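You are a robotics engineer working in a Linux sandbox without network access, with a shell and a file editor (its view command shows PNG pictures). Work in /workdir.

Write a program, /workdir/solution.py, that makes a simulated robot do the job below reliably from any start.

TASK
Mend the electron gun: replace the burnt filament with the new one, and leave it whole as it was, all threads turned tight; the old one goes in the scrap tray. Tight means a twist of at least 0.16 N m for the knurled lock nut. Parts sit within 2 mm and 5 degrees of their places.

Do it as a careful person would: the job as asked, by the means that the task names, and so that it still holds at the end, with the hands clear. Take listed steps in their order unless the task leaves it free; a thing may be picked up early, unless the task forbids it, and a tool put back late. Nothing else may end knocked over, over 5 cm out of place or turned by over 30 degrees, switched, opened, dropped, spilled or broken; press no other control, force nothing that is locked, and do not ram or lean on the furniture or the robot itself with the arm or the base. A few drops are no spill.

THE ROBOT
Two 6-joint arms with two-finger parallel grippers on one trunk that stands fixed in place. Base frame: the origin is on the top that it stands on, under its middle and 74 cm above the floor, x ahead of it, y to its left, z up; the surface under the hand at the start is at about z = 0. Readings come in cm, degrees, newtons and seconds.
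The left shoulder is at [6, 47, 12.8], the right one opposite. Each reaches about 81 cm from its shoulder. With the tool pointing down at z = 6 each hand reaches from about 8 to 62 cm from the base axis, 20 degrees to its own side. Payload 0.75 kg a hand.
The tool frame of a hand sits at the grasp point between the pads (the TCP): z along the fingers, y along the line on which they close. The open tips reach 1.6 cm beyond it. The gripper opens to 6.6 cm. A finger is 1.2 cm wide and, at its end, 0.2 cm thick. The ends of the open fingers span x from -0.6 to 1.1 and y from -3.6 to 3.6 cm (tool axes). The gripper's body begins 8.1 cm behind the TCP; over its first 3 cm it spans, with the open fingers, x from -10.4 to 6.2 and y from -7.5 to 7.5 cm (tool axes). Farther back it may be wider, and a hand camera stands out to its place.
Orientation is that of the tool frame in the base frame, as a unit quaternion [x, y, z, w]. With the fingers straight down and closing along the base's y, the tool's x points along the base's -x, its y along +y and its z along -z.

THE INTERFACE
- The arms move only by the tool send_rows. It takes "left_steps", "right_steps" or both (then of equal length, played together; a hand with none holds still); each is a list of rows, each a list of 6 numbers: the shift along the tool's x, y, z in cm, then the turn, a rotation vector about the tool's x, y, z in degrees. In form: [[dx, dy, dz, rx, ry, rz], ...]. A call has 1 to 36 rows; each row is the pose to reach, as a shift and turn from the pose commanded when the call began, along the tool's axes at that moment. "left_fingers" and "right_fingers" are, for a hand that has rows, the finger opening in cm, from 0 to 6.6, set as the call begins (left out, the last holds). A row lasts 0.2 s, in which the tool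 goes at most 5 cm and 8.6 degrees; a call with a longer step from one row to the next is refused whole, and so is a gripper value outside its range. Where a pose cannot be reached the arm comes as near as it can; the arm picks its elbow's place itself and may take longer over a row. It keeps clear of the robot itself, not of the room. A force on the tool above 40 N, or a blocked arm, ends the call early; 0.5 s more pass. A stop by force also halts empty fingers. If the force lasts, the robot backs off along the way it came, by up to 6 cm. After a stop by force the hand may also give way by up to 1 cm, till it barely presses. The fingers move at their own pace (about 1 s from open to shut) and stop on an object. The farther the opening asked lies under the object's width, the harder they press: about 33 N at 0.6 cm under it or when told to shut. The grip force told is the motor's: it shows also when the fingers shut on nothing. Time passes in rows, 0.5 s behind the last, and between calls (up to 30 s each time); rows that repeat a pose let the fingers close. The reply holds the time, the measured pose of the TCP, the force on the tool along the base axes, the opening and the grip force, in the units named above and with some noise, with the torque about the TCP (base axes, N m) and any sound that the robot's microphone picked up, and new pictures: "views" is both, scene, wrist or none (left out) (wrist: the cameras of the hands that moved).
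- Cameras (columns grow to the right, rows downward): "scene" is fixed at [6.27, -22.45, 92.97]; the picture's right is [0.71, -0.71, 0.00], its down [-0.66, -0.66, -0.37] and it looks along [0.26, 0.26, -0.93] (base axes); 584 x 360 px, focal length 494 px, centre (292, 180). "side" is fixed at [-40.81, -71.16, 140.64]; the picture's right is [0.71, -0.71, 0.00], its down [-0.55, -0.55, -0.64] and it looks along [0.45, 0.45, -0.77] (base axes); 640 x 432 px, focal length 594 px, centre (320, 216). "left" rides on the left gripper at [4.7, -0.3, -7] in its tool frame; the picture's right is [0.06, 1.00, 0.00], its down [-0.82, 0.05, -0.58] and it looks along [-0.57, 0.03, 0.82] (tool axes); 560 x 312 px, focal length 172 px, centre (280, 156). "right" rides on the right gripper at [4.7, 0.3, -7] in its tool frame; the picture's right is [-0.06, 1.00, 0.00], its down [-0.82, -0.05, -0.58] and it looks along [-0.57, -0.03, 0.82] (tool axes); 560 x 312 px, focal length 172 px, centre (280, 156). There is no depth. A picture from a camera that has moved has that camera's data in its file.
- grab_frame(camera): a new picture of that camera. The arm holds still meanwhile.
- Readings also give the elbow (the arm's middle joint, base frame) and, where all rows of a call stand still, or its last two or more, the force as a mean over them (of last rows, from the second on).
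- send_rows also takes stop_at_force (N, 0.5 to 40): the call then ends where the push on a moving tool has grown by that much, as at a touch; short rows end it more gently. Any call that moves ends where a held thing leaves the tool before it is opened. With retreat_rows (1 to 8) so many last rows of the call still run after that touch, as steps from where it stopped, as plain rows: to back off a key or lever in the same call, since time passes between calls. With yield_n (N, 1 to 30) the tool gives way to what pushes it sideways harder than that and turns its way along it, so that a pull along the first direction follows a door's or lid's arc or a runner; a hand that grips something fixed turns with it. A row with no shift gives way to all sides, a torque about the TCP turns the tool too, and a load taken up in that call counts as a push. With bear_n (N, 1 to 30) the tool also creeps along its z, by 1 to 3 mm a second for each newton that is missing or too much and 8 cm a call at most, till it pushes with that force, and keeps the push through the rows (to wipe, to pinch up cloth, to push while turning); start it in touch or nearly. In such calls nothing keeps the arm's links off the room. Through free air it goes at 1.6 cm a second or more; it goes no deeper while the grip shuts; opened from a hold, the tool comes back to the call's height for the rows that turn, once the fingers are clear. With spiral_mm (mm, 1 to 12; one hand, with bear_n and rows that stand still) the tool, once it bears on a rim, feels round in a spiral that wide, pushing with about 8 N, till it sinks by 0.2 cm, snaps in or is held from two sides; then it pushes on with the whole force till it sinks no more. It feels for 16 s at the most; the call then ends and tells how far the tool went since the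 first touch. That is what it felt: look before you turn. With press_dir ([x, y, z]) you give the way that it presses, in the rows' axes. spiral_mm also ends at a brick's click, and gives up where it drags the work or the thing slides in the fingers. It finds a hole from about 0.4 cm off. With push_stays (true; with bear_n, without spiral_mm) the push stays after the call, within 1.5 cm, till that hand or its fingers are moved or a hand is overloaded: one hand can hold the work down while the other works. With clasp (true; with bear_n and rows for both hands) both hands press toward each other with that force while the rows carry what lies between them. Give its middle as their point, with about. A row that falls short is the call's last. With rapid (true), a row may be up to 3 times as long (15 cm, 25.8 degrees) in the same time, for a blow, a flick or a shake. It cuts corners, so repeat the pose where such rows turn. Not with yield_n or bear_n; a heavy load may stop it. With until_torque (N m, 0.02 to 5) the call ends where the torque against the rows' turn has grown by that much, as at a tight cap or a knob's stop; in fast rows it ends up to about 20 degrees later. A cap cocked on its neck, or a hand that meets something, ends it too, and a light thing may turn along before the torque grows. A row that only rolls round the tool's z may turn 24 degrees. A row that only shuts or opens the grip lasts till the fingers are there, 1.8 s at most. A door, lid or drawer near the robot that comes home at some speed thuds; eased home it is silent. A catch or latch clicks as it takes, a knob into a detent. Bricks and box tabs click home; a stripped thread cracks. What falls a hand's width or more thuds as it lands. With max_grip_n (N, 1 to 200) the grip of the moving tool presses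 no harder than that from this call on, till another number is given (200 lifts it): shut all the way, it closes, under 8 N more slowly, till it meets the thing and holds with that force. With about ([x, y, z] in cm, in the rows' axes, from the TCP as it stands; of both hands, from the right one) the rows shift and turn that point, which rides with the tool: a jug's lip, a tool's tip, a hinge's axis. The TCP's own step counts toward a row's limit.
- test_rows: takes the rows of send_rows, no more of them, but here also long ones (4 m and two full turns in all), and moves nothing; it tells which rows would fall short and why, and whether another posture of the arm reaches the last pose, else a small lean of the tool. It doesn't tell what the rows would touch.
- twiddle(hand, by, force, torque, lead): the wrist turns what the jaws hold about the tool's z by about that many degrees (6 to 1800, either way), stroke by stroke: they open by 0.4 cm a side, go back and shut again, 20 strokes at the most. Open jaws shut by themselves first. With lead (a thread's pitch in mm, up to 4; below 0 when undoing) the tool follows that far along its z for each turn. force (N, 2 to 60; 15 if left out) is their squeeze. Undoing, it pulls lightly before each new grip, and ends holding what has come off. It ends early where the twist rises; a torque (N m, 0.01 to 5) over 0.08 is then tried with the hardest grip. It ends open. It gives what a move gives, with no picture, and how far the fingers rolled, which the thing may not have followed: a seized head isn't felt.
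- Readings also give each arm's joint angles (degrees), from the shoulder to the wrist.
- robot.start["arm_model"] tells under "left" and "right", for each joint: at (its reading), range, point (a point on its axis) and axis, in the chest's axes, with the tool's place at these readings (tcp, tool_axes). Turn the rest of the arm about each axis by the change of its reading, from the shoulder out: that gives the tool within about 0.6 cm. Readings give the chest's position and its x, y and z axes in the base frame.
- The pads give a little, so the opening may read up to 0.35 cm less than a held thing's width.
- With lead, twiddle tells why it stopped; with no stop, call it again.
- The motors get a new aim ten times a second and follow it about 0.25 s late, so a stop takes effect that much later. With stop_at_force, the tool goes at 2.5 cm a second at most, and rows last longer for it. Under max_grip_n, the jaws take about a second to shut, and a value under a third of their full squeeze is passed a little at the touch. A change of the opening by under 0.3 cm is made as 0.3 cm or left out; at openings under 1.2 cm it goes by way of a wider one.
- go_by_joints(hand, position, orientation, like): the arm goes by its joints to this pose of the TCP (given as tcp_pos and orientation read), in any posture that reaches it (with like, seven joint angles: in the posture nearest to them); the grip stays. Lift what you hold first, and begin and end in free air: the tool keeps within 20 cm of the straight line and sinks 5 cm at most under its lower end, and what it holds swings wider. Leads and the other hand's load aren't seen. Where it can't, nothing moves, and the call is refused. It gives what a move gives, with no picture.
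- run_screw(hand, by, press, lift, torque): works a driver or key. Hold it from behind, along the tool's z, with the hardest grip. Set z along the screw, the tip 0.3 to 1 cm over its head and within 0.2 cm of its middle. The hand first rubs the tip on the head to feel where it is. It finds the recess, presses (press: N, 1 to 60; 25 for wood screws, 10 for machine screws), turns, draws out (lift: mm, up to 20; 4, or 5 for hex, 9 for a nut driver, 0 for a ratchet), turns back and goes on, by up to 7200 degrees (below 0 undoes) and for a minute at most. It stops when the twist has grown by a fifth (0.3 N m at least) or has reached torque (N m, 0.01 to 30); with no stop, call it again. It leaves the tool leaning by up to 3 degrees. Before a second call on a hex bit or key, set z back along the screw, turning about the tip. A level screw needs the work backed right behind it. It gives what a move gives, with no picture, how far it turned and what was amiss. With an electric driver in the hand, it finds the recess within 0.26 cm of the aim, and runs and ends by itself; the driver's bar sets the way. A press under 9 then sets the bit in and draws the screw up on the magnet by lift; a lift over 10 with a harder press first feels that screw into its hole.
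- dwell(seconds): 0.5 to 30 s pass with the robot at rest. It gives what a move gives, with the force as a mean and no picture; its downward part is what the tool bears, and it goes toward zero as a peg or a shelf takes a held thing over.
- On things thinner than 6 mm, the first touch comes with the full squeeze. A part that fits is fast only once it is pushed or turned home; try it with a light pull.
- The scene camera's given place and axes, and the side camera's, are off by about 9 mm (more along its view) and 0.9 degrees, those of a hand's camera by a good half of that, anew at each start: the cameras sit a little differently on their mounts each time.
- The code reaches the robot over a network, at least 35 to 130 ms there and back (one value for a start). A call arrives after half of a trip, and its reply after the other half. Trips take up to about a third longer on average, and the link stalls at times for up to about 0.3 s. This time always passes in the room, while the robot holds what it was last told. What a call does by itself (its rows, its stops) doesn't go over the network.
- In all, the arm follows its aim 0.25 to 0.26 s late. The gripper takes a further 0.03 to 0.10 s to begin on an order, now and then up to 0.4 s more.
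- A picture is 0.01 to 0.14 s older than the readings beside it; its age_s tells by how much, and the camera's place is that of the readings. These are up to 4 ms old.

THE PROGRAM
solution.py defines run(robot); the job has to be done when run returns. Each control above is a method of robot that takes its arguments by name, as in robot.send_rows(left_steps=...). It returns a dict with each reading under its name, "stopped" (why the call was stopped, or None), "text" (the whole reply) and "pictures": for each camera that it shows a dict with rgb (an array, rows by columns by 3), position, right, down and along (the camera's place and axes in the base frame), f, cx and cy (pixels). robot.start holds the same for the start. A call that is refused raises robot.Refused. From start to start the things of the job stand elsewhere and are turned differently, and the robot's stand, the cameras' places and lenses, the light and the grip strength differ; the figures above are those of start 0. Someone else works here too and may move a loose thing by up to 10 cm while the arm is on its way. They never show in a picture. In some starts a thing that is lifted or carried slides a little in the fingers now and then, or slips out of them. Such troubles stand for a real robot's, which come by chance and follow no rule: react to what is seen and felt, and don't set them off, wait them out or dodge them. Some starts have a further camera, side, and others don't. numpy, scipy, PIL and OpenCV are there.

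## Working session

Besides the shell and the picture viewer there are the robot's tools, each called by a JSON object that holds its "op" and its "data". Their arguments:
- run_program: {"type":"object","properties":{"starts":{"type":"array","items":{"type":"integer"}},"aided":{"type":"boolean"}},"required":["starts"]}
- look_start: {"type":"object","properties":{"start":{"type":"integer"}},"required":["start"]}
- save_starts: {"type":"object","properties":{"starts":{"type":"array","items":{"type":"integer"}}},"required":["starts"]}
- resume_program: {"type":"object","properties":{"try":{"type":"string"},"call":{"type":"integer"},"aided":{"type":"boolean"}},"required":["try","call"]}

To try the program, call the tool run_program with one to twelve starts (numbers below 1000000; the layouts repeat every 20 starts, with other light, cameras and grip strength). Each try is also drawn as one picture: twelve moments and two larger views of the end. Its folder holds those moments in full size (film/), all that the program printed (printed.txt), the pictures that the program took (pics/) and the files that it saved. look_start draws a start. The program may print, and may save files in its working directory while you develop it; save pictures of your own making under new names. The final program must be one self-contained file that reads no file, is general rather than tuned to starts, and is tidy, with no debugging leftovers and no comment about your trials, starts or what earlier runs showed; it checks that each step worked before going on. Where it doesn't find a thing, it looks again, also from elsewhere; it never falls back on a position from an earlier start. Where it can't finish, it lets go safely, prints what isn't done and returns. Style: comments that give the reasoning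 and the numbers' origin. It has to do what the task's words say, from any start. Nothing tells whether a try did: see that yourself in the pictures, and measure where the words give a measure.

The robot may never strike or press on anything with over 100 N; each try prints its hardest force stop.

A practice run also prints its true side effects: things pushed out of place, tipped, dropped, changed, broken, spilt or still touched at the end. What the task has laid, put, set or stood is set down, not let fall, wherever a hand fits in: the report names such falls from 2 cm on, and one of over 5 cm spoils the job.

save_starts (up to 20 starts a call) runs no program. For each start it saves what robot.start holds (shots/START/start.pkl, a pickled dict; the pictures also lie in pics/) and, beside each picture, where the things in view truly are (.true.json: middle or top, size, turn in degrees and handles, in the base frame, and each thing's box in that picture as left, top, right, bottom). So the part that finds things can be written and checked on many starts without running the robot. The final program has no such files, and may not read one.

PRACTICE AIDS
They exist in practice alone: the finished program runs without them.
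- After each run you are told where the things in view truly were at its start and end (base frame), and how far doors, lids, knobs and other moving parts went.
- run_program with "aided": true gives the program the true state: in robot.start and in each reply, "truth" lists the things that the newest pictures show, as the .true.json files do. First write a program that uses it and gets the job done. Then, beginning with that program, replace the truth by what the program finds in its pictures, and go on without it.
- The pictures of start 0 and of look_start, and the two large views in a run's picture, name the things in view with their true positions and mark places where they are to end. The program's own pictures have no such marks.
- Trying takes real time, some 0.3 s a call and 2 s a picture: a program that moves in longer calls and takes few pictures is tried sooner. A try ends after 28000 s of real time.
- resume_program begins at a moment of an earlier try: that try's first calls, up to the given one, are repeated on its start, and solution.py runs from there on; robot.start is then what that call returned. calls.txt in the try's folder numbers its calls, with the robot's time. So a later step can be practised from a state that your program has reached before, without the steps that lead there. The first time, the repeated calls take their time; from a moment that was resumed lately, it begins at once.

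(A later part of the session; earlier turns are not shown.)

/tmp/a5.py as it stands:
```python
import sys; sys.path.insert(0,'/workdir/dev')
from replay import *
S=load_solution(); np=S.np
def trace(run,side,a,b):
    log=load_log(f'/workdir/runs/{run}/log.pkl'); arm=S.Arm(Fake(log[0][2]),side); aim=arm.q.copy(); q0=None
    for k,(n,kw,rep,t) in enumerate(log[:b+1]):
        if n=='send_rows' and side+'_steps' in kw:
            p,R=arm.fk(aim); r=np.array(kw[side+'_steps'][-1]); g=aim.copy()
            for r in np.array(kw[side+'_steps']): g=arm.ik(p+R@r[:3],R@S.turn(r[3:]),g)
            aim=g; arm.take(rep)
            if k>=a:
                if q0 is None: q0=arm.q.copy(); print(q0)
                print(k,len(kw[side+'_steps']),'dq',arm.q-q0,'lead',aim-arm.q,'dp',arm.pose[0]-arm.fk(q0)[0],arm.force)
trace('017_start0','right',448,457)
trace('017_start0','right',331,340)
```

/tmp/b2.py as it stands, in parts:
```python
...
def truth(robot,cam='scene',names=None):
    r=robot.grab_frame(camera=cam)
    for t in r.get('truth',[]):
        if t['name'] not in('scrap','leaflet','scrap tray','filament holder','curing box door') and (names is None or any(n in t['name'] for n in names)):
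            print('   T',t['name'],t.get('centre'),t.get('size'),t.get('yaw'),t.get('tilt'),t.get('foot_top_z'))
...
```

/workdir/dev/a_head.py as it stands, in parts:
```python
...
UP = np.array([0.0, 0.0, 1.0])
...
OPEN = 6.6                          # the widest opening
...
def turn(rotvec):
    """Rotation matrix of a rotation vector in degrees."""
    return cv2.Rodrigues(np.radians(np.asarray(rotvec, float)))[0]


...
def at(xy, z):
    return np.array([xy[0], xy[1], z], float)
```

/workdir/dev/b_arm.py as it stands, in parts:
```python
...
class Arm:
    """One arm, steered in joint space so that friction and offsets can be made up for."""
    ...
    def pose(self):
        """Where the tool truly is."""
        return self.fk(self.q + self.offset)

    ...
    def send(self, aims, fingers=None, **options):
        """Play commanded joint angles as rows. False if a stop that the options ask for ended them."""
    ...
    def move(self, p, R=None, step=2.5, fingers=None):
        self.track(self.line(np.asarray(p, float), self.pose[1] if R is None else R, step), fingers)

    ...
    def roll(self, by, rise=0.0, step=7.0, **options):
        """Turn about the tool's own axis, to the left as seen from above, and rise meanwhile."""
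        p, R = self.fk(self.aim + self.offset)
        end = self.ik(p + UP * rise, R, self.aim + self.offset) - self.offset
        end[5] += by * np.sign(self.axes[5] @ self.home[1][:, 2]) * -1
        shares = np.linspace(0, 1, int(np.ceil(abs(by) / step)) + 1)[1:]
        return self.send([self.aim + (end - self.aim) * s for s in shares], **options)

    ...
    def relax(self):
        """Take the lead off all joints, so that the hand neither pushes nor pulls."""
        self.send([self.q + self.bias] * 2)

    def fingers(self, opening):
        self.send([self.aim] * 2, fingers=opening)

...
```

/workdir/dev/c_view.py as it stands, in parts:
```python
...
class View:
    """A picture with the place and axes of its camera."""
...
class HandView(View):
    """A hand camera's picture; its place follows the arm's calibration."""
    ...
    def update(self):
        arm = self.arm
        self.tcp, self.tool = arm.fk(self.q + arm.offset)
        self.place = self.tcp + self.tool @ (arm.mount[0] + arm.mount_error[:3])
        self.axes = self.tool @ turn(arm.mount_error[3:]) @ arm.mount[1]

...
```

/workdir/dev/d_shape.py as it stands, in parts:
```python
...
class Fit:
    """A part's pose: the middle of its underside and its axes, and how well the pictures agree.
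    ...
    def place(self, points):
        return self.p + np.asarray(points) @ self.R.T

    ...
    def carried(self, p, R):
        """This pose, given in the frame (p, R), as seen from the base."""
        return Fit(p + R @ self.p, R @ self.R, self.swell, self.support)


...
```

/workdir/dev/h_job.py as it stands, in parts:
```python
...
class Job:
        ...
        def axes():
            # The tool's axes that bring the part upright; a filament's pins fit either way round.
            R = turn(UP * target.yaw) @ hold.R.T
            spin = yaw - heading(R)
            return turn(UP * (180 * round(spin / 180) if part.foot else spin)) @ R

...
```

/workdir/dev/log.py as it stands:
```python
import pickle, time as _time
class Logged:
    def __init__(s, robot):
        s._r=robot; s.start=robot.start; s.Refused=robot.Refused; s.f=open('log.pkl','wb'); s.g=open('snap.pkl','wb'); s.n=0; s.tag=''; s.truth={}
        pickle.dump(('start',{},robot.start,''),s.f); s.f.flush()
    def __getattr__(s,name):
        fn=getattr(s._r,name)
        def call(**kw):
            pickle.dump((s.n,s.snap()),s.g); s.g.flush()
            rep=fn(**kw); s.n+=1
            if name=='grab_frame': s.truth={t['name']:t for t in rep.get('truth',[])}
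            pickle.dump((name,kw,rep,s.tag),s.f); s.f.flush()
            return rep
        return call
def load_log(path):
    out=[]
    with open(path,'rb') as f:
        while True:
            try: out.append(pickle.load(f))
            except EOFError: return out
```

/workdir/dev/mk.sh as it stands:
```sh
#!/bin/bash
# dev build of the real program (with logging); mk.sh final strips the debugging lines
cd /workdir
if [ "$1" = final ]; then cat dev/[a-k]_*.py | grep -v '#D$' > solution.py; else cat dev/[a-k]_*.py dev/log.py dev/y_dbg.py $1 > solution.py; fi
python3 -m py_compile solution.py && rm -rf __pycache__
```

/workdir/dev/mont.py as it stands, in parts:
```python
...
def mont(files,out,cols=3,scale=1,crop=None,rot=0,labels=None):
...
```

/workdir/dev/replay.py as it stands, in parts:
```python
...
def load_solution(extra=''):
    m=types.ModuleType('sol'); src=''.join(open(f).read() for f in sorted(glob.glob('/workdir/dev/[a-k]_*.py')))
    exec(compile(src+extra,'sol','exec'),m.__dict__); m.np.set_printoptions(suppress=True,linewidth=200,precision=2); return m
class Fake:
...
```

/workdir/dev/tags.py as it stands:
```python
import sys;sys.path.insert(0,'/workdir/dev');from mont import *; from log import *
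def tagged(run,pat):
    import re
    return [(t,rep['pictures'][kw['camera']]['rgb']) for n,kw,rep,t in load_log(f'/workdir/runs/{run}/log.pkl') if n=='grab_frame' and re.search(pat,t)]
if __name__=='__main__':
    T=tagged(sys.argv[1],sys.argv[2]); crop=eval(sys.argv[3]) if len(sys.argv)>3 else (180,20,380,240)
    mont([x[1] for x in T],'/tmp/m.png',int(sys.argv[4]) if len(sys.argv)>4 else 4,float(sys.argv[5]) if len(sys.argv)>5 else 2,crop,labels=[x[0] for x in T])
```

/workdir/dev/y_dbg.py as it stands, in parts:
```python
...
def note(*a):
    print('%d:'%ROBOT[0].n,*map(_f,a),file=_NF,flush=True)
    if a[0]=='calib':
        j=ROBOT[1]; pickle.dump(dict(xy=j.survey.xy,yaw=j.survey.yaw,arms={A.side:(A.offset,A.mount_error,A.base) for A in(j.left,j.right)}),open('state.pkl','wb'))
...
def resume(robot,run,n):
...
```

```bash
cd /workdir; cat runs/018_start1/notes.txt | cut -c1-230; tail -3 runs/018_start1/calls.txt | cut -c1-300
```

```text
58: touch [0.17 0.17 0.90] [12.82 0.16 -0.80 12.82 0.31 0.80]
71: touch [-0.18 -0.12 -0.06] [11.96 0.05 0.60 11.87 0.10 -0.10 11.86 0.25 0.90 11.86 0.40 3.30]
72: calib right 22 16 0.16 0.61 [23.04 -0.63] [0.03 -0.01] -0.48 [0.19 0.17 0.06 -1.77 0.35 -1.64] [0.05 0.31 0.15 -0.18 -0.15 -0.13] [0.00 0.13 -0.09]
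72: calib left 22 16 0.16 0.61 [23.04 -0.63] [0.03 -0.01] -0.48 [0.23 -0.04 0.13 0.48 -1.34 2.81] [-1.07 0.17 0.25 0.44 0.67 -0.16] [-0.00 -0.13 0.00]
80: on gun? dust cap [0.01 -0.06 -0.05] 0.81 0.80 True
82: pre dust cap [0.01 0.03 -0.00] 0.80
93: gripped dust cap miss [0.07 0.18 -0.03] w 4.60 in hand [0.08 -0.01 1.79] [-0.49 -0.32 -0.04] -0.34 0.87
94: lifted [0.03 0.04 2.75]
96: hold [0.08 0.02 1.79] [-0.65 -0.20 -0.04] -0.29 0.79
96: park [21.54 -13.63] 1.00 0.00
106: set dust cap True [0.06 0.09 -0.04] [-3.80 -5.90 8.10]
109: lifted [-0.03 0.04 4.05]
109:   T cap [23.0, -0.5, 8.5] y-90.0 t0; cap [24.3, -6.4, 13.2] y-90.0 t1; nut [23.0, -0.5, 7.3] y-90.0 t0;
115: on gun? lock nut [-0.00 -0.02 0.06] 0.78 0.73 True
117: pre lock nut [0.01 -0.02 -0.00] 0.75
124: gripped lock nut miss [-0.01 0.10 -0.03] w 5.33 in hand [-0.01 -0.02 1.90] [1.51 -0.43 -89.76] -0.39 0.77
127: unscrew 0 [0.09 -0.04 8.32] 0.01 [-2.80 -7.00 -12.30] -0.01
135: unscrew 1 [0.03 0.07 8.07] 0.02 [-0.20 2.10 -11.50] 0.00
143: unscrew 2 [0.13 -0.07 8.53] 0.02 [0.40 4.70 -6.20] 0.04
151: unscrew 3 [0.06 0.04 8.52] 0.01 [-4.30 -6.60 -14.80] -0.02
160: unscrew 4 [0.01 0.13 7.71] 0.00 [1.50 4.90 -9.10] -0.08
169: unscrew 5 [0.02 0.12 8.34] 0.01 [1.10 2.90 -12.00] -0.07
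178: unscrew 6 [0.62 -0.91 10.13] 0.07 [1.20 2.50 -4.60] -0.04
187: unscrew 7 [0.19 -0.07 8.47] 0.10 [2.10 4.20 -4.20] 0.00
196: unscrew 8 [0.17 -0.06 8.78] 0.12 [3.30 4.80 -3.40] 0.08
204: unscrew 9 [0.09 -0.02 8.75] 0.24 [-0.50 -0.80 -4.40] -0.05
205: lifted [-0.02 -0.15 3.83]
208: SLID? [0.11 -0.00 0.04] 0.58 0.77
208: hold [0.04 -0.02 2.05] [0.70 0.08 -89.76] -0.28 0.92
208: park [29.04 -13.63] 1.00 0.00
220: set lock nut True [-0.11 0.27 -0.17] [-3.30 -6.20 4.90]
223: lifted [-0.12 0.01 4.13]
223:   T nut [31.9, -6.5, 12.9] y-44.0 t0;
229: on gun? grid cap [0.03 -0.07 -0.08] 0.21 0.74 True
231: pre grid cap [-0.04 -0.01 0.00] 0.70
240: gripped grid cap miss [0.05 0.29 -0.02] w 3.92 in hand [0.03 -0.01 2.24] [0.32 0.66 0.03] -0.03 0.74
241: lifted [0.02 -0.03 2.97]
243: hold [0.02 -0.02 2.24] [0.33 0.55 0.03] -0.00 0.88
243: park [14.04 -13.63] 1.00 0.00
253: set grid cap True [0.28 0.20 0.00] [-1.50 -5.80 4.00]
256: lifted [0.19 0.10 4.12]
256:   T cap [17.0, -6.6, 13.0] y119.0 t0;
262: on gun? centring collar [-0.02 0.04 0.02] 2.19 0.84 True
264: pre centring collar [0.03 0.01 0.01] 0.90
269: gripped centring collar miss [-0.03 0.03 0.03] w 3.29 in hand [-0.07 -0.03 1.99] [0.15 -1.58 0.26] -0.05 0.73
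270: lifted [0.10 0.00 2.84]
273: hold [-0.07 -0.01 2.00] [0.12 -1.57 0.26] 0.06 0.74
273: park [21.54 -21.13] 1.00 0.00
283: set centring collar True [0.12 0.06 -0.12] [-3.00 -4.70 6.80]
286: lifted [0.01 0.03 4.26]
286:   T collar [24.6, -13.9, 12.9] y-83.0 t1; spacer [24.6, -13.9, 13.6] y-82.0 t1; filament [23.0, -0.5, 7.9] y-89.0 t0;
294: on gun? burnt filament [0.00 -0.01 0.02] 4.77 0.94 True
296: pre burnt filament [0.06 -0.01 -0.00] 0.84
296: spin -84.00 2.32
302: gripped burnt filament miss [-0.07 0.03 0.08] w 2.44 in hand [-0.01 0.09 1.84] [-0.38 0.33 84.45] -0.16 0.80
303: lifted [-0.06 0.11 3.48]
305: tray [36.24 22.91] [36.88 22.44]
305: hold [-0.01 0.09 1.84] [-0.49 0.31 84.61] -0.17 0.82
316: set burnt filament True [-0.12 -0.41 0.01] [-3.30 2.20 6.90]
319: lifted [-0.14 -0.11 4.01]
328: examined new filament [32.32 -2.53 0.77] 3.69 0.83 True
328: upright [32.28 -2.54 0.72] 0.76 0.57
330: pre new filament [0.02 0.00 -0.00] 0.93
330: spin -6.00 3.42
339: gripped new filament miss [-0.29 -0.09 -0.16] w 2.43 in hand [-0.31 -0.02 1.61] [-1.08 -0.63 6.85] 0.49 0.90
340: lifted [-0.05 0.01 3.26]
344: hold [-0.31 -0.02 1.61] [-1.19 -0.68 5.46] 0.47 0.86
344: target [0.03 0.03 -0.00] 90.58 0.57
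359: lowered new filament [-0.02 0.01 0.00] 3 True [0.13 -0.04 -0.06] [-2.80 -9.00 5.60]
359:        1.08/0.09/1.5 1.03/0.19/1.7 0.81/0.12/1.2 0.73/0.20/2.1 0.49/0.10/0.0 0.27/0.03/1.7 -0.06/-0.15/0.0 -0.06/-0.00/2.8 -0.06/0.15/6.2 -0.06/0.30/5.6
362: lifted [0.04 -0.02 3.28]
366: on gun? new filament [0.05 0.00 -0.03] 1.00 0.65 True
366:   T filament [23.0, -0.5, 7.9] y90.0 t0;
374: examined centring collar [21.69 -21.04 -0.05] 0.39 0.91 True
374: upright [21.68 -21.03 -0.05] 0.92 -0.17
376: pre centring collar [-0.02 -0.01 0.01] 0.95
386: gripped centring collar miss [-0.18 -0.09 -0.09] w 3.25 in hand [-0.27 0.03 1.82] [-0.40 -1.68 -0.12] 0.16 0.62
387: lifted [-0.12 -0.11 3.46]
391: hold [-0.25 -0.01 1.83] [-0.37 -1.45 -0.12] 0.22 0.74
391: target [0.03 -0.04 0.00] 89.52 0.48
414: lowered centring collar [-0.03 -0.01 0.01] 1 True [-0.03 0.02 -0.01] [-2.90 -5.20 6.10]
414:        2.29/0.03/-0.4 2.12/0.01/-0.8 2.10/0.14/0.7 1.91/0.10/-1.3 1.88/0.22/0.9 1.76/0.25/1.4 1.35/-0.01/-0.3 1.30/0.09/-0.5 1.26/0.20/0.8 1.04/0.13/-0.4 0.95/0.19/1.1 0.90/0.29/1.9 0.68/0.22/1.0 0.56/0.25/0.5 0.32/0.16/-0.2 
417: lifted [-0.03 -0.09 2.66]
421: on gun? centring collar [-0.10 -0.05 0.08] 3.24 0.87 True
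421:   T filament [23.0, -0.5, 7.9] y91.0 t0; collar [23.0, -0.6, 8.0] y-82.0 t0; spacer [23.0, -0.5, 8.7] y-81.0 t0;
429: examined grid cap [14.45 -13.37 -0.06] 0.61 0.88 True
429: upright [14.46 -13.38 -0.06] 0.87 0.23
431: pre grid cap [-0.02 0.01 0.00] 0.89
441: gripped grid cap miss [0.09 0.04 0.05] w 3.92 in hand [-0.00 0.01 2.39] [-0.90 0.10 0.10] 0.28 0.91
442: lifted [0.00 -0.20 3.47]
446: hold [-0.01 0.00 2.39] [-0.89 0.21 0.10] 0.17 0.79
446: target [-0.03 0.00 0.02] 89.50 0.86
469: lowered grid cap [0.03 -0.01 0.00] 4 True [0.01 0.05 -0.03] [-1.40 -4.60 3.50]
469:        1.84/-0.25/-0.1 1.81/-0.13/2.2 1.77/-0.02/2.0 1.47/-0.18/0.1 1.44/-0.05/1.9 1.43/0.09/3.4 1.05/-0.15/-0.3 0.68/-0.36/-1.8 0.64/-0.25/-1.0 0.64/-0.10/-1.2 0.55/-0.04/1.7 0.21/-0.23/-1.9 0.20/-0.09/-1.2 0.15/0.00/0.4 -0.
472: lifted [0.00 0.11 2.58]
476: on gun? grid cap [-0.03 0.04 -0.01] 1.28 0.76 True
476:   T filament [23.0, -0.5, 7.9] y90.0 t0; collar [22.9, -0.5, 8.0] y-82.0 t0; spacer [22.9, -0.5, 8.7] y-82.0 t0; cap [22.9, -0.4, 8.5] y118.0 t0;
484: examined lock nut [28.83 -13.31 -0.14] 0.89 0.92 True
484: upright [28.86 -13.31 -0.14] 0.93 0.18
486: pre lock nut [-0.00 0.03 0.01] 0.97
491: gripped lock nut miss [-0.23 -0.01 -0.03] w 5.16 in hand [-0.30 -0.02 1.88] [-0.22 -0.97 -0.04] 0.11 0.95
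492: lifted [-0.07 -0.03 3.32]
496: hold [-0.28 -0.01 1.87] [-0.17 -0.78 -0.04] 0.03 0.86
496: target [-0.05 0.06 -0.00] 89.52 0.67
521: lowered lock nut [-0.02 0.03 0.01] 2 True [0.03 -0.04 -0.15] [-1.70 -6.80 5.50]
521:        2.47/-0.06/0.1 2.35/-0.04/-0.9 2.34/0.10/0.1 1.96/-0.13/-0.7 1.76/-0.17/-1.6 1.76/-0.02/0.4 1.65/0.02/-1.6 1.55/0.06/0.9 1.47/0.14/2.4 1.20/0.02/-0.5 1.17/0.14/1.1 0.82/-0.07/-1.9 0.70/-0.04/-0.5 0.53/-0.06/-1.9 0.48/0
522: tighten 0 [0.09 0.40 8.54] [1.50 1.70 -1.30] 0.18
527: tighten 1 [0.10 -0.33 8.64] [0.20 -1.80 7.90] 0.19
532: tighten 2 [0.08 0.32 8.82] [3.80 7.20 -1.00] 0.18
537: tighten 3 [0.11 -0.35 8.97] [1.60 -0.30 7.90] 0.19
542: tighten 4 [0.08 0.42 9.13] [5.00 14.10 -0.10] 0.14
547: tighten 5 [0.10 -0.23 9.16] [2.20 2.70 6.30] 0.19
552: tighten 6 [0.06 0.29 9.30] [5.00 15.30 0.00] 0.17
577: tighten 7 [0.10 -0.21 9.36] [-0.30 -6.60 1.00] 0.14
587 1111.3 s send_rows
588 1113.9 s send_rows
589 1115.2 s send_rows
```

```bash
cd /workdir; for s in 2 3 6; do echo == $s; grep -E "calib|touch" runs/018_start$s/notes.txt | cut -c1-200; awk '/set burnt/{f=1} f' runs/018_start$s/notes.txt | grep -vE "lifted|pre |hold|upright" | cut -c1-200; done
```

```text
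== 2
66: touch [-0.03 0.04 -0.02] [11.91 0.07 2.70 11.91 0.21 5.00 11.90 0.35 3.20 11.90 0.50 10.20]
81: touch [-0.10 -0.08 -0.03] [11.91 0.10 0.70 11.89 0.23 0.10 11.89 0.38 2.60 11.89 0.53 5.30]
82: calib right 20 14 0.13 0.47 [18.13 -0.81] [-0.01 0.00] -0.39 [0.65 -0.09 0.03 -3.28 0.65 0.63] [-0.02 -0.16 0.68 0.05 -0.00 0.06] [-0.03 0.03 -0.01]
82: calib left 20 14 0.13 0.47 [18.13 -0.81] [-0.01 0.00] -0.39 [-0.07 0.00 -0.05 1.15 -0.97 1.81] [-0.07 0.08 0.87 0.46 0.05 -0.11] [0.03 -0.03 0.02]
297: set burnt filament True [-0.14 -0.23 0.07] [-1.90 3.30 6.20]
310: examined new filament [9.32 3.55 1.00] 27.38 0.61 True
== 3
64: touch [-0.02 -0.05 -0.01] [12.11 0.07 1.10 11.92 0.03 0.40 11.92 0.19 3.10 11.91 0.33 6.90]
79: touch [-0.18 -0.15 -0.08] [11.94 0.07 -0.40 11.91 0.19 1.80 11.85 0.28 1.30 11.84 0.42 3.10]
80: calib right 23 17 0.13 0.54 [22.36 -0.59] [0.03 -0.00] -0.34 [-0.63 0.40 0.03 0.75 2.77 -5.55] [-0.24 -0.22 0.17 -0.10 0.31 -0.18] [0.03 0.00 0.12]
80: calib left 23 17 0.13 0.54 [22.36 -0.59] [0.03 -0.00] -0.34 [0.26 0.11 0.24 -0.05 0.40 1.29] [0.24 0.30 -0.21 0.12 0.27 -0.12] [-0.03 -0.00 0.18]
296: set burnt filament True [-0.13 -0.28 0.02] [-3.50 2.40 7.10]
309: examined new filament [15.42 -0.74 0.71] 32.61 0.93 True
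311: spin -90.00 2.84
319: gripped new filament miss [-0.04 -0.02 0.07] w 2.45 in hand [-0.23 -0.11 1.82] [-25.10 -27.27 90.67] 0.47 0.79
324: SLID? [0.19 -0.03 0.01] 0.64 0.79
324: target [-0.00 0.02 -0.00] 90.17 0.78
343: lowered new filament [0.01 0.02 0.01] 4 True [-0.07 -0.09 -0.13] [4.40 5.80 11.00]
343:        1.00/-0.12/1.0 0.80/-0.17/1.9 0.51/-0.32/-1.5 0.49/-0.18/0.6 0.32/-0.20/1.5 0.29/-0.08/3.2 0.13/-0.09/2.8 0.07/-0.01/3.2 -0.12/-0.04/4.0 -0.12/0.11/5.7 -0.14/0.24/3.3 -0.13/0.40/6.1 -0.13/
350: on gun? new filament [-0.03 -0.01 0.04] 1.68 0.78 True
350:   T filament [23.0, -0.5, 7.9] y89.0 t0;
357: examined centring collar [21.08 -20.97 0.01] 1.66 0.85 True
369: gripped centring collar miss [-0.09 0.07 -0.09] w 3.31 in hand [-0.06 -0.07 1.82] [-0.38 -1.06 0.11] 0.13 0.83
== 6
58: touch [0.10 0.27 0.96] [12.90 0.14 -1.70 12.88 0.27 0.90]
72: touch [-0.11 -0.06 -0.08] [11.99 0.11 -0.10 11.86 0.13 0.00 11.85 0.27 3.20 11.84 0.41 4.30]
73: calib right 22 16 0.15 0.39 [23.07 -0.75] [-0.00 0.00] -0.63 [0.33 0.09 -0.35 -2.64 1.17 -1.62] [0.26 -0.12 -0.25 0.17 -0.22 -0.08] [-0.02 0.10 -0.35]
73: calib left 22 16 0.15 0.39 [23.07 -0.75] [-0.00 0.00] -0.63 [-0.07 -0.31 -0.05 1.83 -1.46 -0.38] [-0.15 -0.02 0.41 -0.36 -0.07 0.03] [0.02 -0.10 0.01]
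306: set burnt filament True [-0.10 -0.33 0.11] [-3.10 4.10 6.60]
319: examined new filament [21.55 -21.07 0.98] 6.97 0.46 False
324: examined new filament [45.75 8.02 0.51] 32.99 0.45 False
336: examined new filament [27.18 -3.50 1.79] 1.45 0.80 True
338: spin -27.00 3.68
346: gripped new filament miss [0.07 -0.26 -0.02] w 2.45 in hand [0.14 0.03 1.73] [-0.70 -0.11 4.59] 0.48 0.77
349: target [-0.00 0.04 -0.01] 89.05 0.41
356: lowered new filament [-0.03 0.01 0.00] 2 True [-0.04 -0.02 0.80] [-0.80 -2.70 5.90]
356:        0.82/-0.03/2.1 0.81/0.12/2.7 0.80/0.25/5.9
359: target [-0.02 0.03 -0.01] 89.76 0.48
369: lowered new filament [0.00 -0.01 0.00] 1 True [0.07 -0.10 0.67] [-0.60 -3.00 6.40]
369:        1.10/-0.08/1.2 1.10/0.07/1.4 0.78/-0.10/1.2 0.78/0.05/3.6 0.77/0.19/2.7 0.67/0.23/1.7 0.67/0.38/6.4
372: target [-0.03 0.01 -0.01] 89.70 0.50
387: lowered new filament [0.01 0.02 0.00] 8 True [0.04 0.06 0.79] [-1.40 -5.00 3.50]
387:        1.11/0.16/1.9 0.88/0.08/-0.2 0.84/0.19/2.3 0.80/0.30/0.3 0.79/0.44/3.5
390: target [-0.00 0.02 -0.01] 88.97 0.49
404: lowered new filament [-0.02 -0.12 0.00] 8 True [0.02 -0.09 0.82] [-0.80 -1.30 6.60]
404:        0.98/0.06/2.9 0.90/0.14/3.2 0.82/0.21/2.6 0.82/0.36/6.6
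407: target [0.00 0.03 -0.01] 88.22 0.57
426: lowered new filament [-0.03 -0.02 0.00] 8 True [0.14 -0.11 0.02] [-0.30 -1.70 7.20]
426:        0.84/-0.18/1.5 0.78/-0.09/3.1 0.76/0.04/2.0 0.74/0.17/3.8 0.30/-0.12/0.6 0.23/-0.04/1.7 0.02/-0.09/1.4 0.02/0.06/5.5 0.02/0.21/7.2
433: on gun? new filament [0.42 -0.77 0.47] 8.36 0.18 True
433:   T filament [23.0, -0.5, 7.9] y87.0 t0;
440: examined centring collar [21.58 -20.76 -0.05] 0.60 0.89 True
451: gripped centring collar miss [-0.10 -0.16 -0.06] w 3.29 in hand [-0.17 0.04 1.82] [-0.44 -1.99 0.04] -0.02 0.72
456: target [0.00 0.04 0.00] 89.37 0.20
475: lowered centring collar [-0.02 0.00 0.01] 1 True [-0.07 -0.01 0.10] [-1.30 -2.80 5.10]
475:        1.91/-0.14/0.2 1.90/-0.00/1.5 1.65/-0.10/0.3 1.63/0.03/2.6 1.48/0.03/0.2 1.40/0.10/0.6 1.24/0.09/2.1 0.77/-0.23/-1.4 0.76/-0.09/0.5 0.75/0.05/2.9 0.39/-0.17/-0.1 0.26/-0.14/1.1 0.25/-0.00/
482: on gun? centring collar [-0.03 -0.01 0.11] 3.23 0.89 True
482:   T filament [23.0, -0.5, 7.9] y90.0 t0; collar [23.1, -0.5, 8.0] y-83.0 t0; spacer [23.1, -0.5, 8.7] y-83.0 t0;
490: examined grid cap [14.47 -14.03 -0.06] 0.59 0.83 True
500: gripped grid cap miss [0.04 -0.12 0.04] w 3.92 in hand [0.08 0.07 2.43] [-1.01 0.28 0.04] 0.05 0.94
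505: target [0.07 -0.03 0.02] 89.35 0.96
529: lowered grid cap [0.01 0.03 0.00] 5 True [-0.02 0.03 0.06] [0.70 3.00 7.50]
529:        1.87/-0.16/-0.8 1.79/-0.09/0.4 1.78/0.05/2.0 1.52/-0.06/-0.5 1.40/-0.02/0.6 1.09/-0.18/-1.4 1.09/-0.03/0.6 0.79/-0.19/-2.6 0.54/-0.29/-1.6 0.51/-0.16/0.3 0.44/-0.09/-0.4 0.33/-0.04/-1.2 0.
536: on gun? grid cap [0.09 0.03 0.05] 0.40 0.84 True
536:   T filament [23.0, -0.5, 7.9] y90.0 t0; collar [23.1, -0.5, 8.0] y-84.0 t0; spacer [23.1, -0.5, 8.7] y-84.0 t0; cap [23.1, -0.5, 8.5] y116.0 t0;
544: examined lock nut [28.63 -13.44 -0.13] 0.54 0.96 True
551: gripped lock nut miss [-0.11 0.01 0.03] w 5.17 in hand [-0.14 0.03 1.92] [0.33 -1.26 -0.64] 0.13 0.93
```

```bash
cd /workdir
sed -i '/^trace(/d' /tmp/a5.py; cp /tmp/a5.py dev/trace.py; python3 - <<'E'
exec(open('/workdir/dev/trace.py').read())
trace('018_start1','right',151,176)
E
python3 - <<'E'
import sys; sys.path.insert(0,'/workdir/dev')
from tags import *
T=tagged('018_start2','new filament'); U=tagged('018_start6','new filament')[6:]
print([t for t,_ in T],[t for t,_ in U])
mont([x[1] for x in T],'/tmp/m.png',4,.56,labels=[x[0] for x in T])
mont([x[1] for x in U[2:8]],'/tmp/m2.png',3,2.4,(200,0,360,190),labels=[x[0] for x in U[2:8]])
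E
```

```text
[ 69.5   29.82  73.93   1.8   75.52 -49.1 ]
151 4 dq [0. 0. 0. 0. 0. 0.] lead [-0.11 -1.22 -0.54  0.5   0.51 -0.03] dp [0. 0. 0.] [ -4.3  -6.6 -14.8]
152 2 dq [ 0.    0.01 -0.01  0.   -0.01  0.  ] lead [-0.11 -0.54  0.17  0.5   0.01 -0.23] dp [-0.    0.01 -0.01] [-0.1  0.6 -1.2]
153 2 dq [-0.01  0.   -0.01 -0.11 -0.01  0.  ] lead [-0.09 -0.53  0.17  0.61  0.01 -0.23] dp [ 0.05 -0.01  0.  ] [ 0.12  0.5  -0.55]
154 11 dq [ -0.01   0.01  -0.03  -0.    -0.13 209.2 ] lead [-0.1  -0.54  0.2   0.51  0.13  0.57] dp [0.04 0.04 0.01] [1.6 4.  1.2]
155 16 dq [ -0.72  -1.01  -1.15   0.09   0.56 209.2 ] lead [ 0.89  1.5   1.43  0.55 -0.56  0.31] dp [0.7  0.15 1.47] [ 2.7  1.2 17.4]
156 16 dq [  0.58   0.68   0.51  -0.21  -0.48 209.6 ] lead [ 0.15  0.36  0.33  0.76  0.18 -0.08] dp [-0.44  0.01 -0.85] [0.3 0.2 3.2]
157 2 dq [  0.09   0.7    0.51  -0.4   -0.49 209.7 ] lead [ 0.64  0.34  0.33  0.96  0.19 -0.18] dp [ 0.02 -0.16 -0.87] [-0.39 -5.82  1.82]
158 2 dq [  0.09   0.7    0.51  -0.4   -0.49 209.7 ] lead [-0.11 -0.53  0.16  0.5  -0.   -0.23] dp [ 0.02 -0.16 -0.87] [ 2.4 10.1  2.5]
159 18 dq [ 0.15  0.68  0.47 -0.12 -1.01  0.4 ] lead [-0.17 -0.54  0.14  0.22  0.61 -0.93] dp [-0.06  0.1  -0.82] [-2.4 -1.4 -6.1]
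160 4 dq [ 0.13  0.69  0.44 -0.09 -0.94  0.2 ] lead [-0.09 -1.26 -0.49  0.47  0.45 -0.03] dp [-0.05  0.09 -0.82] [ 1.5  4.9 -9.1]
161 2 dq [ 0.15  0.68  0.46 -0.12 -1.02  0.2 ] lead [-0.14 -0.52  0.14  0.53  0.07 -0.23] dp [-0.06  0.11 -0.82] [3.3 9.3 3.1]
162 2 dq [ 0.12  0.65  0.52  0.01 -1.11  0.2 ] lead [-0.1  -0.49  0.08  0.41  0.16 -0.23] dp [-0.07  0.12 -0.82] [1.6  6.17 0.99]
163 11 dq [  0.11   0.61   0.6   -0.09  -0.9  209.6 ] lead [-0.09 -0.45  0.    0.51 -0.04  0.37] dp [-0.06 -0.01 -0.83] [-0.9 -2.8 -3.4]
164 16 dq [  0.12   0.24   0.3    0.01  -0.22 209.4 ] lead [0.32 0.53 0.13 0.64 0.35 0.18] dp [-0.12 -0.06 -0.36] [1.2 1.  3.5]
165 16 dq [  0.17   0.32  -0.12  -0.01   0.28 209.5 ] lead [0.18 0.38 0.06 0.64 0.25 0.14] dp [-0.15 -0.03 -0.22] [1.3 2.4 2.4]
166 2 dq [ -0.04   0.39  -0.13  -0.12   0.48 209.5 ] lead [0.39 0.31 0.08 0.75 0.05 0.14] dp [ 0.03 -0.16 -0.27] [ 0.5  -0.91  3.3 ]
167 2 dq [ -0.05   0.38  -0.14  -0.12   0.48 209.5 ] lead [-0.1  -0.52  0.17  0.51 -0.   -0.23] dp [ 0.04 -0.16 -0.26] [2.2 5.4 1.6]
168 18 dq [ 0.03  0.31 -0.15  0.11 -0.05  0.  ] lead [-0.19 -0.48  0.12  0.27  0.62 -0.73] dp [-0.04  0.09 -0.19] [ 0.6  3.6 -4.1]
169 4 dq [ 0.03  0.3  -0.15  0.11 -0.04 -0.2 ] lead [-0.11 -1.23 -0.53  0.5   0.52 -0.03] dp [-0.04  0.09 -0.18] [  1.1   2.9 -12. ]
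170 2 dq [ 0.03  0.3  -0.15  0.11 -0.04 -0.2 ] lead [-0.11 -0.53  0.16  0.5  -0.   -0.23] dp [-0.04  0.09 -0.18] [ 1.7  5.8 -1.2]
171 2 dq [ 0.02  0.3  -0.15  0.01 -0.04 -0.2 ] lead [-0.1  -0.53  0.16  0.61 -0.01 -0.23] dp [-0.    0.07 -0.18] [ 2.22  5.82 -1.05]
172 11 dq [  0.04   0.27  -0.14   0.12  -0.02 209.3 ] lead [-0.12 -0.5   0.15  0.5  -0.03  0.27] dp [-0.05  0.06 -0.16] [-0.2  0.8  0.1]
173 16 dq [  0.1    0.4   -0.82   0.1    0.69 209.3 ] lead [ 0.16  0.18  0.6   0.53 -0.06  0.14] dp [-0.06  0.14  0.07] [0.3 0.5 3.1]
174 16 dq [ -0.67  -1.18  -1.12  -0.19   0.67 209.5 ] lead [ 0.85  1.54  1.26  0.72 -0.3  -0.07] dp [0.73 0.09 1.59] [ 3.2 -0.3 16.1]
175 2 dq [  0.29  -1.13  -1.12   0.1    0.3  209.6 ] lead [-0.1   1.49  1.26  0.44  0.08 -0.17] dp [-0.09  0.53  1.56] [ 1.1   1.56 15.85]
176 2 dq [  0.27  -1.17  -1.1    0.09  -0.01 209.6 ] lead [-0.1  -0.48  0.14  0.51  0.3  -0.23] dp [-0.04  0.62  1.59] [3.5 9.  1.9]
['examine new filament', 'examine new filament', 'examine new filament', 'pre new filament'] ['examine new filament', 'pre new filament', 'shut new filament', 'sight new filament', 'sight new filament', 'sight new filament', 'sight new filament', 'sight new filament']
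```

View /tmp/m.png

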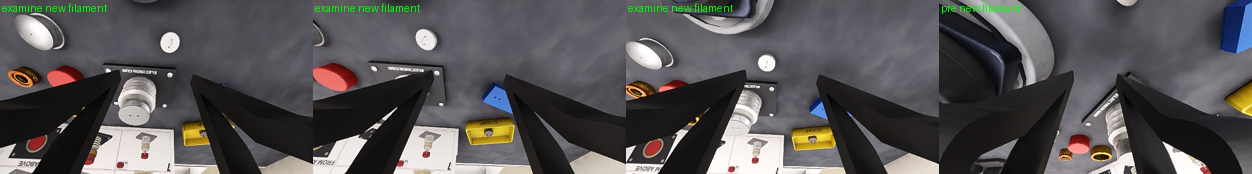

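View /tmp/m2.png

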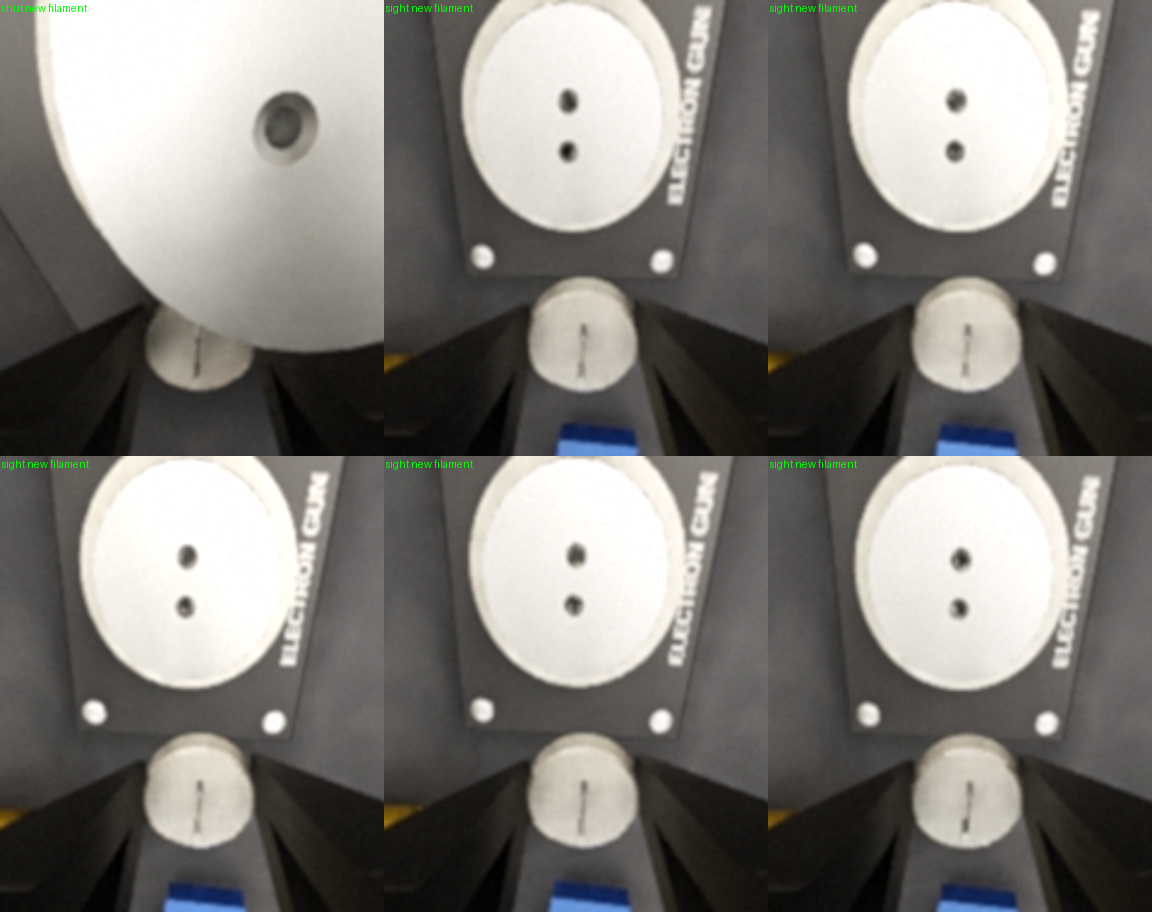

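```bash
cd /workdir; cat > dev/holdcheck.py <<'E'
import sys; sys.path.insert(0,'/workdir/dev')
from replay import *
S=load_solution(); np=S.np
def snaps(run): return dict(load_log(f'/workdir/runs/{run}/snap.pkl'))
def getv(snap,key): return [v for k,v in snap['job'][1] if k[1]==key][0]
def held(snap):
    h=getv(snap,'held')
    if h[0]=='$': return None
    f=S.Fit([0,0,0]); f.__dict__.update(h[1][2][1]); return h[1][0][1],getattr(S,h[1][1][1]),f
def frames(run,pat):
    import re
    log=load_log(f'/workdir/runs/{run}/log.pkl'); sn=snaps(run); arms={s:S.Arm(Fake(log[0][2]),s) for s in('left','right')}
    for k,(n,kw,rep,t) in enumerate(log):
        if n=='grab_frame' and kw['camera'] in arms and re.search(pat,t) and sn.get(k):
            a=arms[kw['camera']]; a.__dict__.update(sn[k]['arms'][a.side]); v=S.HandView(rep['pictures'][a.side],a); v.tag=t; v.k=k
            v.truth={t['name']:t for t in rep.get('truth',[]) if 'centre' in t}; v.snap=sn[k]; v.held=held(sn[k]); v.gun=sn[k]['sv'][0]; v.yaw=sn[k]['sv'][1]
            v.gun0=[np.array(t['centre'][:2]) for t in log[0][2].get('truth',[]) if t['name']=='knurled lock nut']
            yield v
MID={'new filament':.7,'burnt filament':.7,'dust cap':1.05,'lock nut':.9,'grid cap':1.25,'centring collar':.75}
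if __name__=='__main__':
  for run in sys.argv[2:]:
    for v in frames(run,sys.argv[1]):
        _,part,h=v.held; f=h.carried(v.tcp,v.tool); t=[t for n,t in v.truth.items() if part.name in n]
        if not t: continue
        t=t[0]; true=S.at(v.gun,0)+S.turn(S.UP*v.yaw)@(np.array(t['centre'])-S.at(v.gun0[0],0))
        print(run[4:],v.k,v.tag,'err(tool)',(f.place(S.UP*MID[part.name])-true)@v.tool,'tilt %.1f/%s yaw %.1f/%s'%(f.tilt,t.get('tilt'),f.yaw,t.get('yaw')),'sw %.2f su %.2f'%(h.swell,h.support))
E
python3 dev/holdcheck.py 'sight|tray' 018_start6 018_start1 018_start3
```

```text
start6 295 tray err(tool) [ 0.01 -0.06 -0.1 ] tilt 1.0/1 yaw -87.0/-90.0 sw -0.20 su 0.85
start6 297 tray err(tool) [ 0.09  0.01 -0.09] tilt 1.0/1 yaw -86.1/-90.0 sw -0.19 su 0.73
start6 349 sight new filament err(tool) [ 0.01 -0.03 -0.06] tilt 0.4/2 yaw 88.0/89.0 sw 0.50 su 0.79
start6 359 sight new filament err(tool) [-0.01 -0.03 -0.05] tilt 0.5/2 yaw 89.1/90.0 sw 0.47 su 0.80
start6 372 sight new filament err(tool) [-0.03  0.04 -0.  ] tilt 0.2/1 yaw 89.3/90.0 sw 0.43 su 0.81
start6 390 sight new filament err(tool) [ 0.05 -0.02 -0.06] tilt 0.6/1 yaw 89.5/90.0 sw 0.41 su 0.81
start6 407 sight new filament err(tool) [-0.04  0.02 -0.08] tilt 0.4/1 yaw 86.8/86.0 sw 0.41 su 0.75
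start6 456 sight centring collar err(tool) [ 0.07  0.03 -0.02] tilt 0.5/2 yaw 0.2/-86.0 sw -0.10 su 0.72
start6 505 sight grid cap err(tool) [-0.01 -0.01  0.01] tilt 0.5/1 yaw -0.0/115.0 sw -0.01 su 0.81
start1 305 tray err(tool) [-0.02  0.03 -0.03] tilt 0.1/0 yaw -84.8/-89.0 sw -0.17 su 0.82
start1 344 sight new filament err(tool) [-0.06 -0.05  0.01] tilt 0.0/1 yaw 91.0/92.0 sw 0.47 su 0.86
start1 391 sight centring collar err(tool) [ 0.03  0.01 -0.  ] tilt 0.3/1 yaw 0.3/-83.0 sw 0.22 su 0.74
start1 446 sight grid cap err(tool) [-0.07 -0.03  0.02] tilt 0.1/0 yaw 0.3/118.0 sw 0.17 su 0.79
start1 496 sight lock nut err(tool) [-0.02  0.01  0.12] tilt 0.2/1 yaw 0.2/-45.0 sw 0.03 su 0.86
start3 285 tray err(tool) [ 0.05  0.01 -0.09] tilt 0.9/1 yaw -87.0/-90.0 sw -0.36 su 0.85
start3 324 sight new filament err(tool) [-0.07  0.03  0.17] tilt 2.5/3 yaw -95.5/84.0 sw 0.47 su 0.67
```

```bash
cd /workdir; python3 - <<'E'
import sys; sys.path.insert(0,'/workdir/dev')
from log import *
for r in ('018_start3','018_start6','018_start1'):
    L=load_log(f'runs/{r}/log.pkl')
    for n,kw,rep,t in L[-3:]:
        if n=='send_rows': print(r,len(kw['right_steps']),rep['t'],rep['right_tcp_pos'],rep['right_width'],rep['stopped'],[l for l in rep['text'].split('\n') if not l.startswith(('left','right','chest','t:'))])
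E
```

```text
018_start3 2 714.9 [21.39, -19.89, 1.9] 3.31 None []
018_start3 12 717.7 [21.37, -19.96, 4.83] 0.0 stopped in row 8 (right hand): the held thing left the tool; the commanded pose is now the measured one ['stopped in row 8 (right hand): the held thing left the tool; the commanded pose is now the measured one']
018_start6 2 1040.7 [28.26, -13.05, 2.08] 5.17 None []
018_start6 12 1043.7 [28.14, -13.03, 5.55] 0.0 stopped in row 11 (right hand): the held thing left the tool; the commanded pose is now the measured one ['stopped in row 11 (right hand): the held thing left the tool; the commanded pose is now the measured one']
018_start1 10 1111.3 [22.67, -0.58, 9.8] 5.16 None []
018_start1 10 1113.9 [22.65, -0.54, 9.8] 5.14 None []
018_start1 10 1115.2 [22.58, -0.56, 10.03] 3.92 stopped in row 5 (right hand): the held thing left the tool; the commanded pose is now the measured one ['stopped in row 5 (right hand): the held thing left the tool; the commanded pose is now the measured one']
```

```bash
cd /workdir; cat > /tmp/x1.py <<'E'
def run(robot):
    robot=Logged(robot); now=robot.start; j=resume(robot,'018_start1',521); arm=j.right
    def odd(): return [l for l in arm.reply['text'].split('\n') if not l.startswith(('left','right','chest','t:'))]
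    def yaw():
        r=robot.grab_frame(camera='right'); return [(t['name'][:9],t['centre'][2],t['yaw']) for t in r['truth'] if t['name'] in('knurled lock nut','grid cap')]
    arm.roll(-60); arm.relax()
    for s in range(5):
        arm.fingers(OPEN); arm.roll(270,step=20); arm.fingers(0)
        arm.roll(-270,rise=-.075); note(s,arm.pose[0]-at(j.room.gun,0),arm.width,arm.force,arm.torque[2],yaw())
    arm.fingers(OPEN); arm.roll(270,step=20); arm.fingers(0)
    def ramp(step,n,lim):
        out=[]
        for k in range(n):
            arm.send([arm.aim+np.eye(6)[5]*step]*3); out.append((arm.q[5],arm.aim[5]-arm.q[5],arm.torque[2],arm.width))
            if odd(): note(odd())
            if abs(arm.torque[2])>lim: break
        note('ramp',step,*('%.1f/%.1f/%.2f'%o[:3] for o in out[-25:])); note(arm.width,yaw())
    sg=np.sign(arm.axes[5]@arm.home[1][:,2])   # clockwise
    ramp(sg*2,130,.4); ramp(-sg*.5,30,2); ramp(sg*.5,60,.6); ramp(-sg*.5,30,2); ramp(sg*.5,60,1.0); ramp(-sg*1,20,2); ramp(sg*1,45,3); ramp(-sg*1,20,3)
    arm.fingers(OPEN); arm.move(arm.pose[0]+UP*6)
E
dev/mk.sh /tmp/x1.py
```

```text
(no output)
```

{"op": "resume_program", "data": {"try": "018_start1", "call": 521, "aided": true}}

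```text
start 1: the program ran to its end; ended at 1507 s after 440 calls; force stops 0; side effects: none; picture: runs/019_start1/film.png
truly, at the start (base frame, cm): new filament middle [32.3, -2.4, 1.5], turned -5.0 degrees; dust cap middle [23.0, -0.5, 9.3], turned -90.0 degrees; knurled lock nut middle [23.0, -0.5, 7.3], turned -90.0 degrees; scrap top [36.0, 22.6, 0.4], turned -84.0 degrees; leaflet middle [53.5, -10.6, 13.3], turned -84.0 degrees; filament holder middle [23.1, 17.3, 0.8], turned -82.0 degrees; scrap tray middle [36.0, 22.6, 1.3], turned -84.0 degrees
truly, at the end (base frame, cm): new filament middle [23.0, -0.5, 7.9], turned 88.0 degrees; grid cap middle [23.0, -0.5, 8.5], turned 100.0 degrees; dust cap middle [21.6, -13.5, 1.1], turned -90.0 degrees; knurled lock nut middle [23.0, -0.5, 7.2], turned 49.0 degrees; burnt filament middle [36.5, 22.1, 1.9], turned -88.0 degrees; scrap top [36.0, 22.6, 0.4], turned -84.0 degrees; filament holder middle [23.1, 17.3, 0.8], turned -82.0 degrees; scrap tray middle [36.0, 22.6, 1.3], turned -84.0 degrees; leaflet middle [53.5, -10.6, 13.3], turned -84.0 degrees; curing box door middle [45.7, 73.9, 25.2], turned to 0.0 degrees (shut 0.0, open 110.0); curing box middle [35.1, 77.0, 24.5], turned 90.0 degrees
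truly, parts that move: curing box door turns from 0 (shut) to 110 (open) degrees: 0 at the start, 0 to 0 on the way, 0 at the end
```

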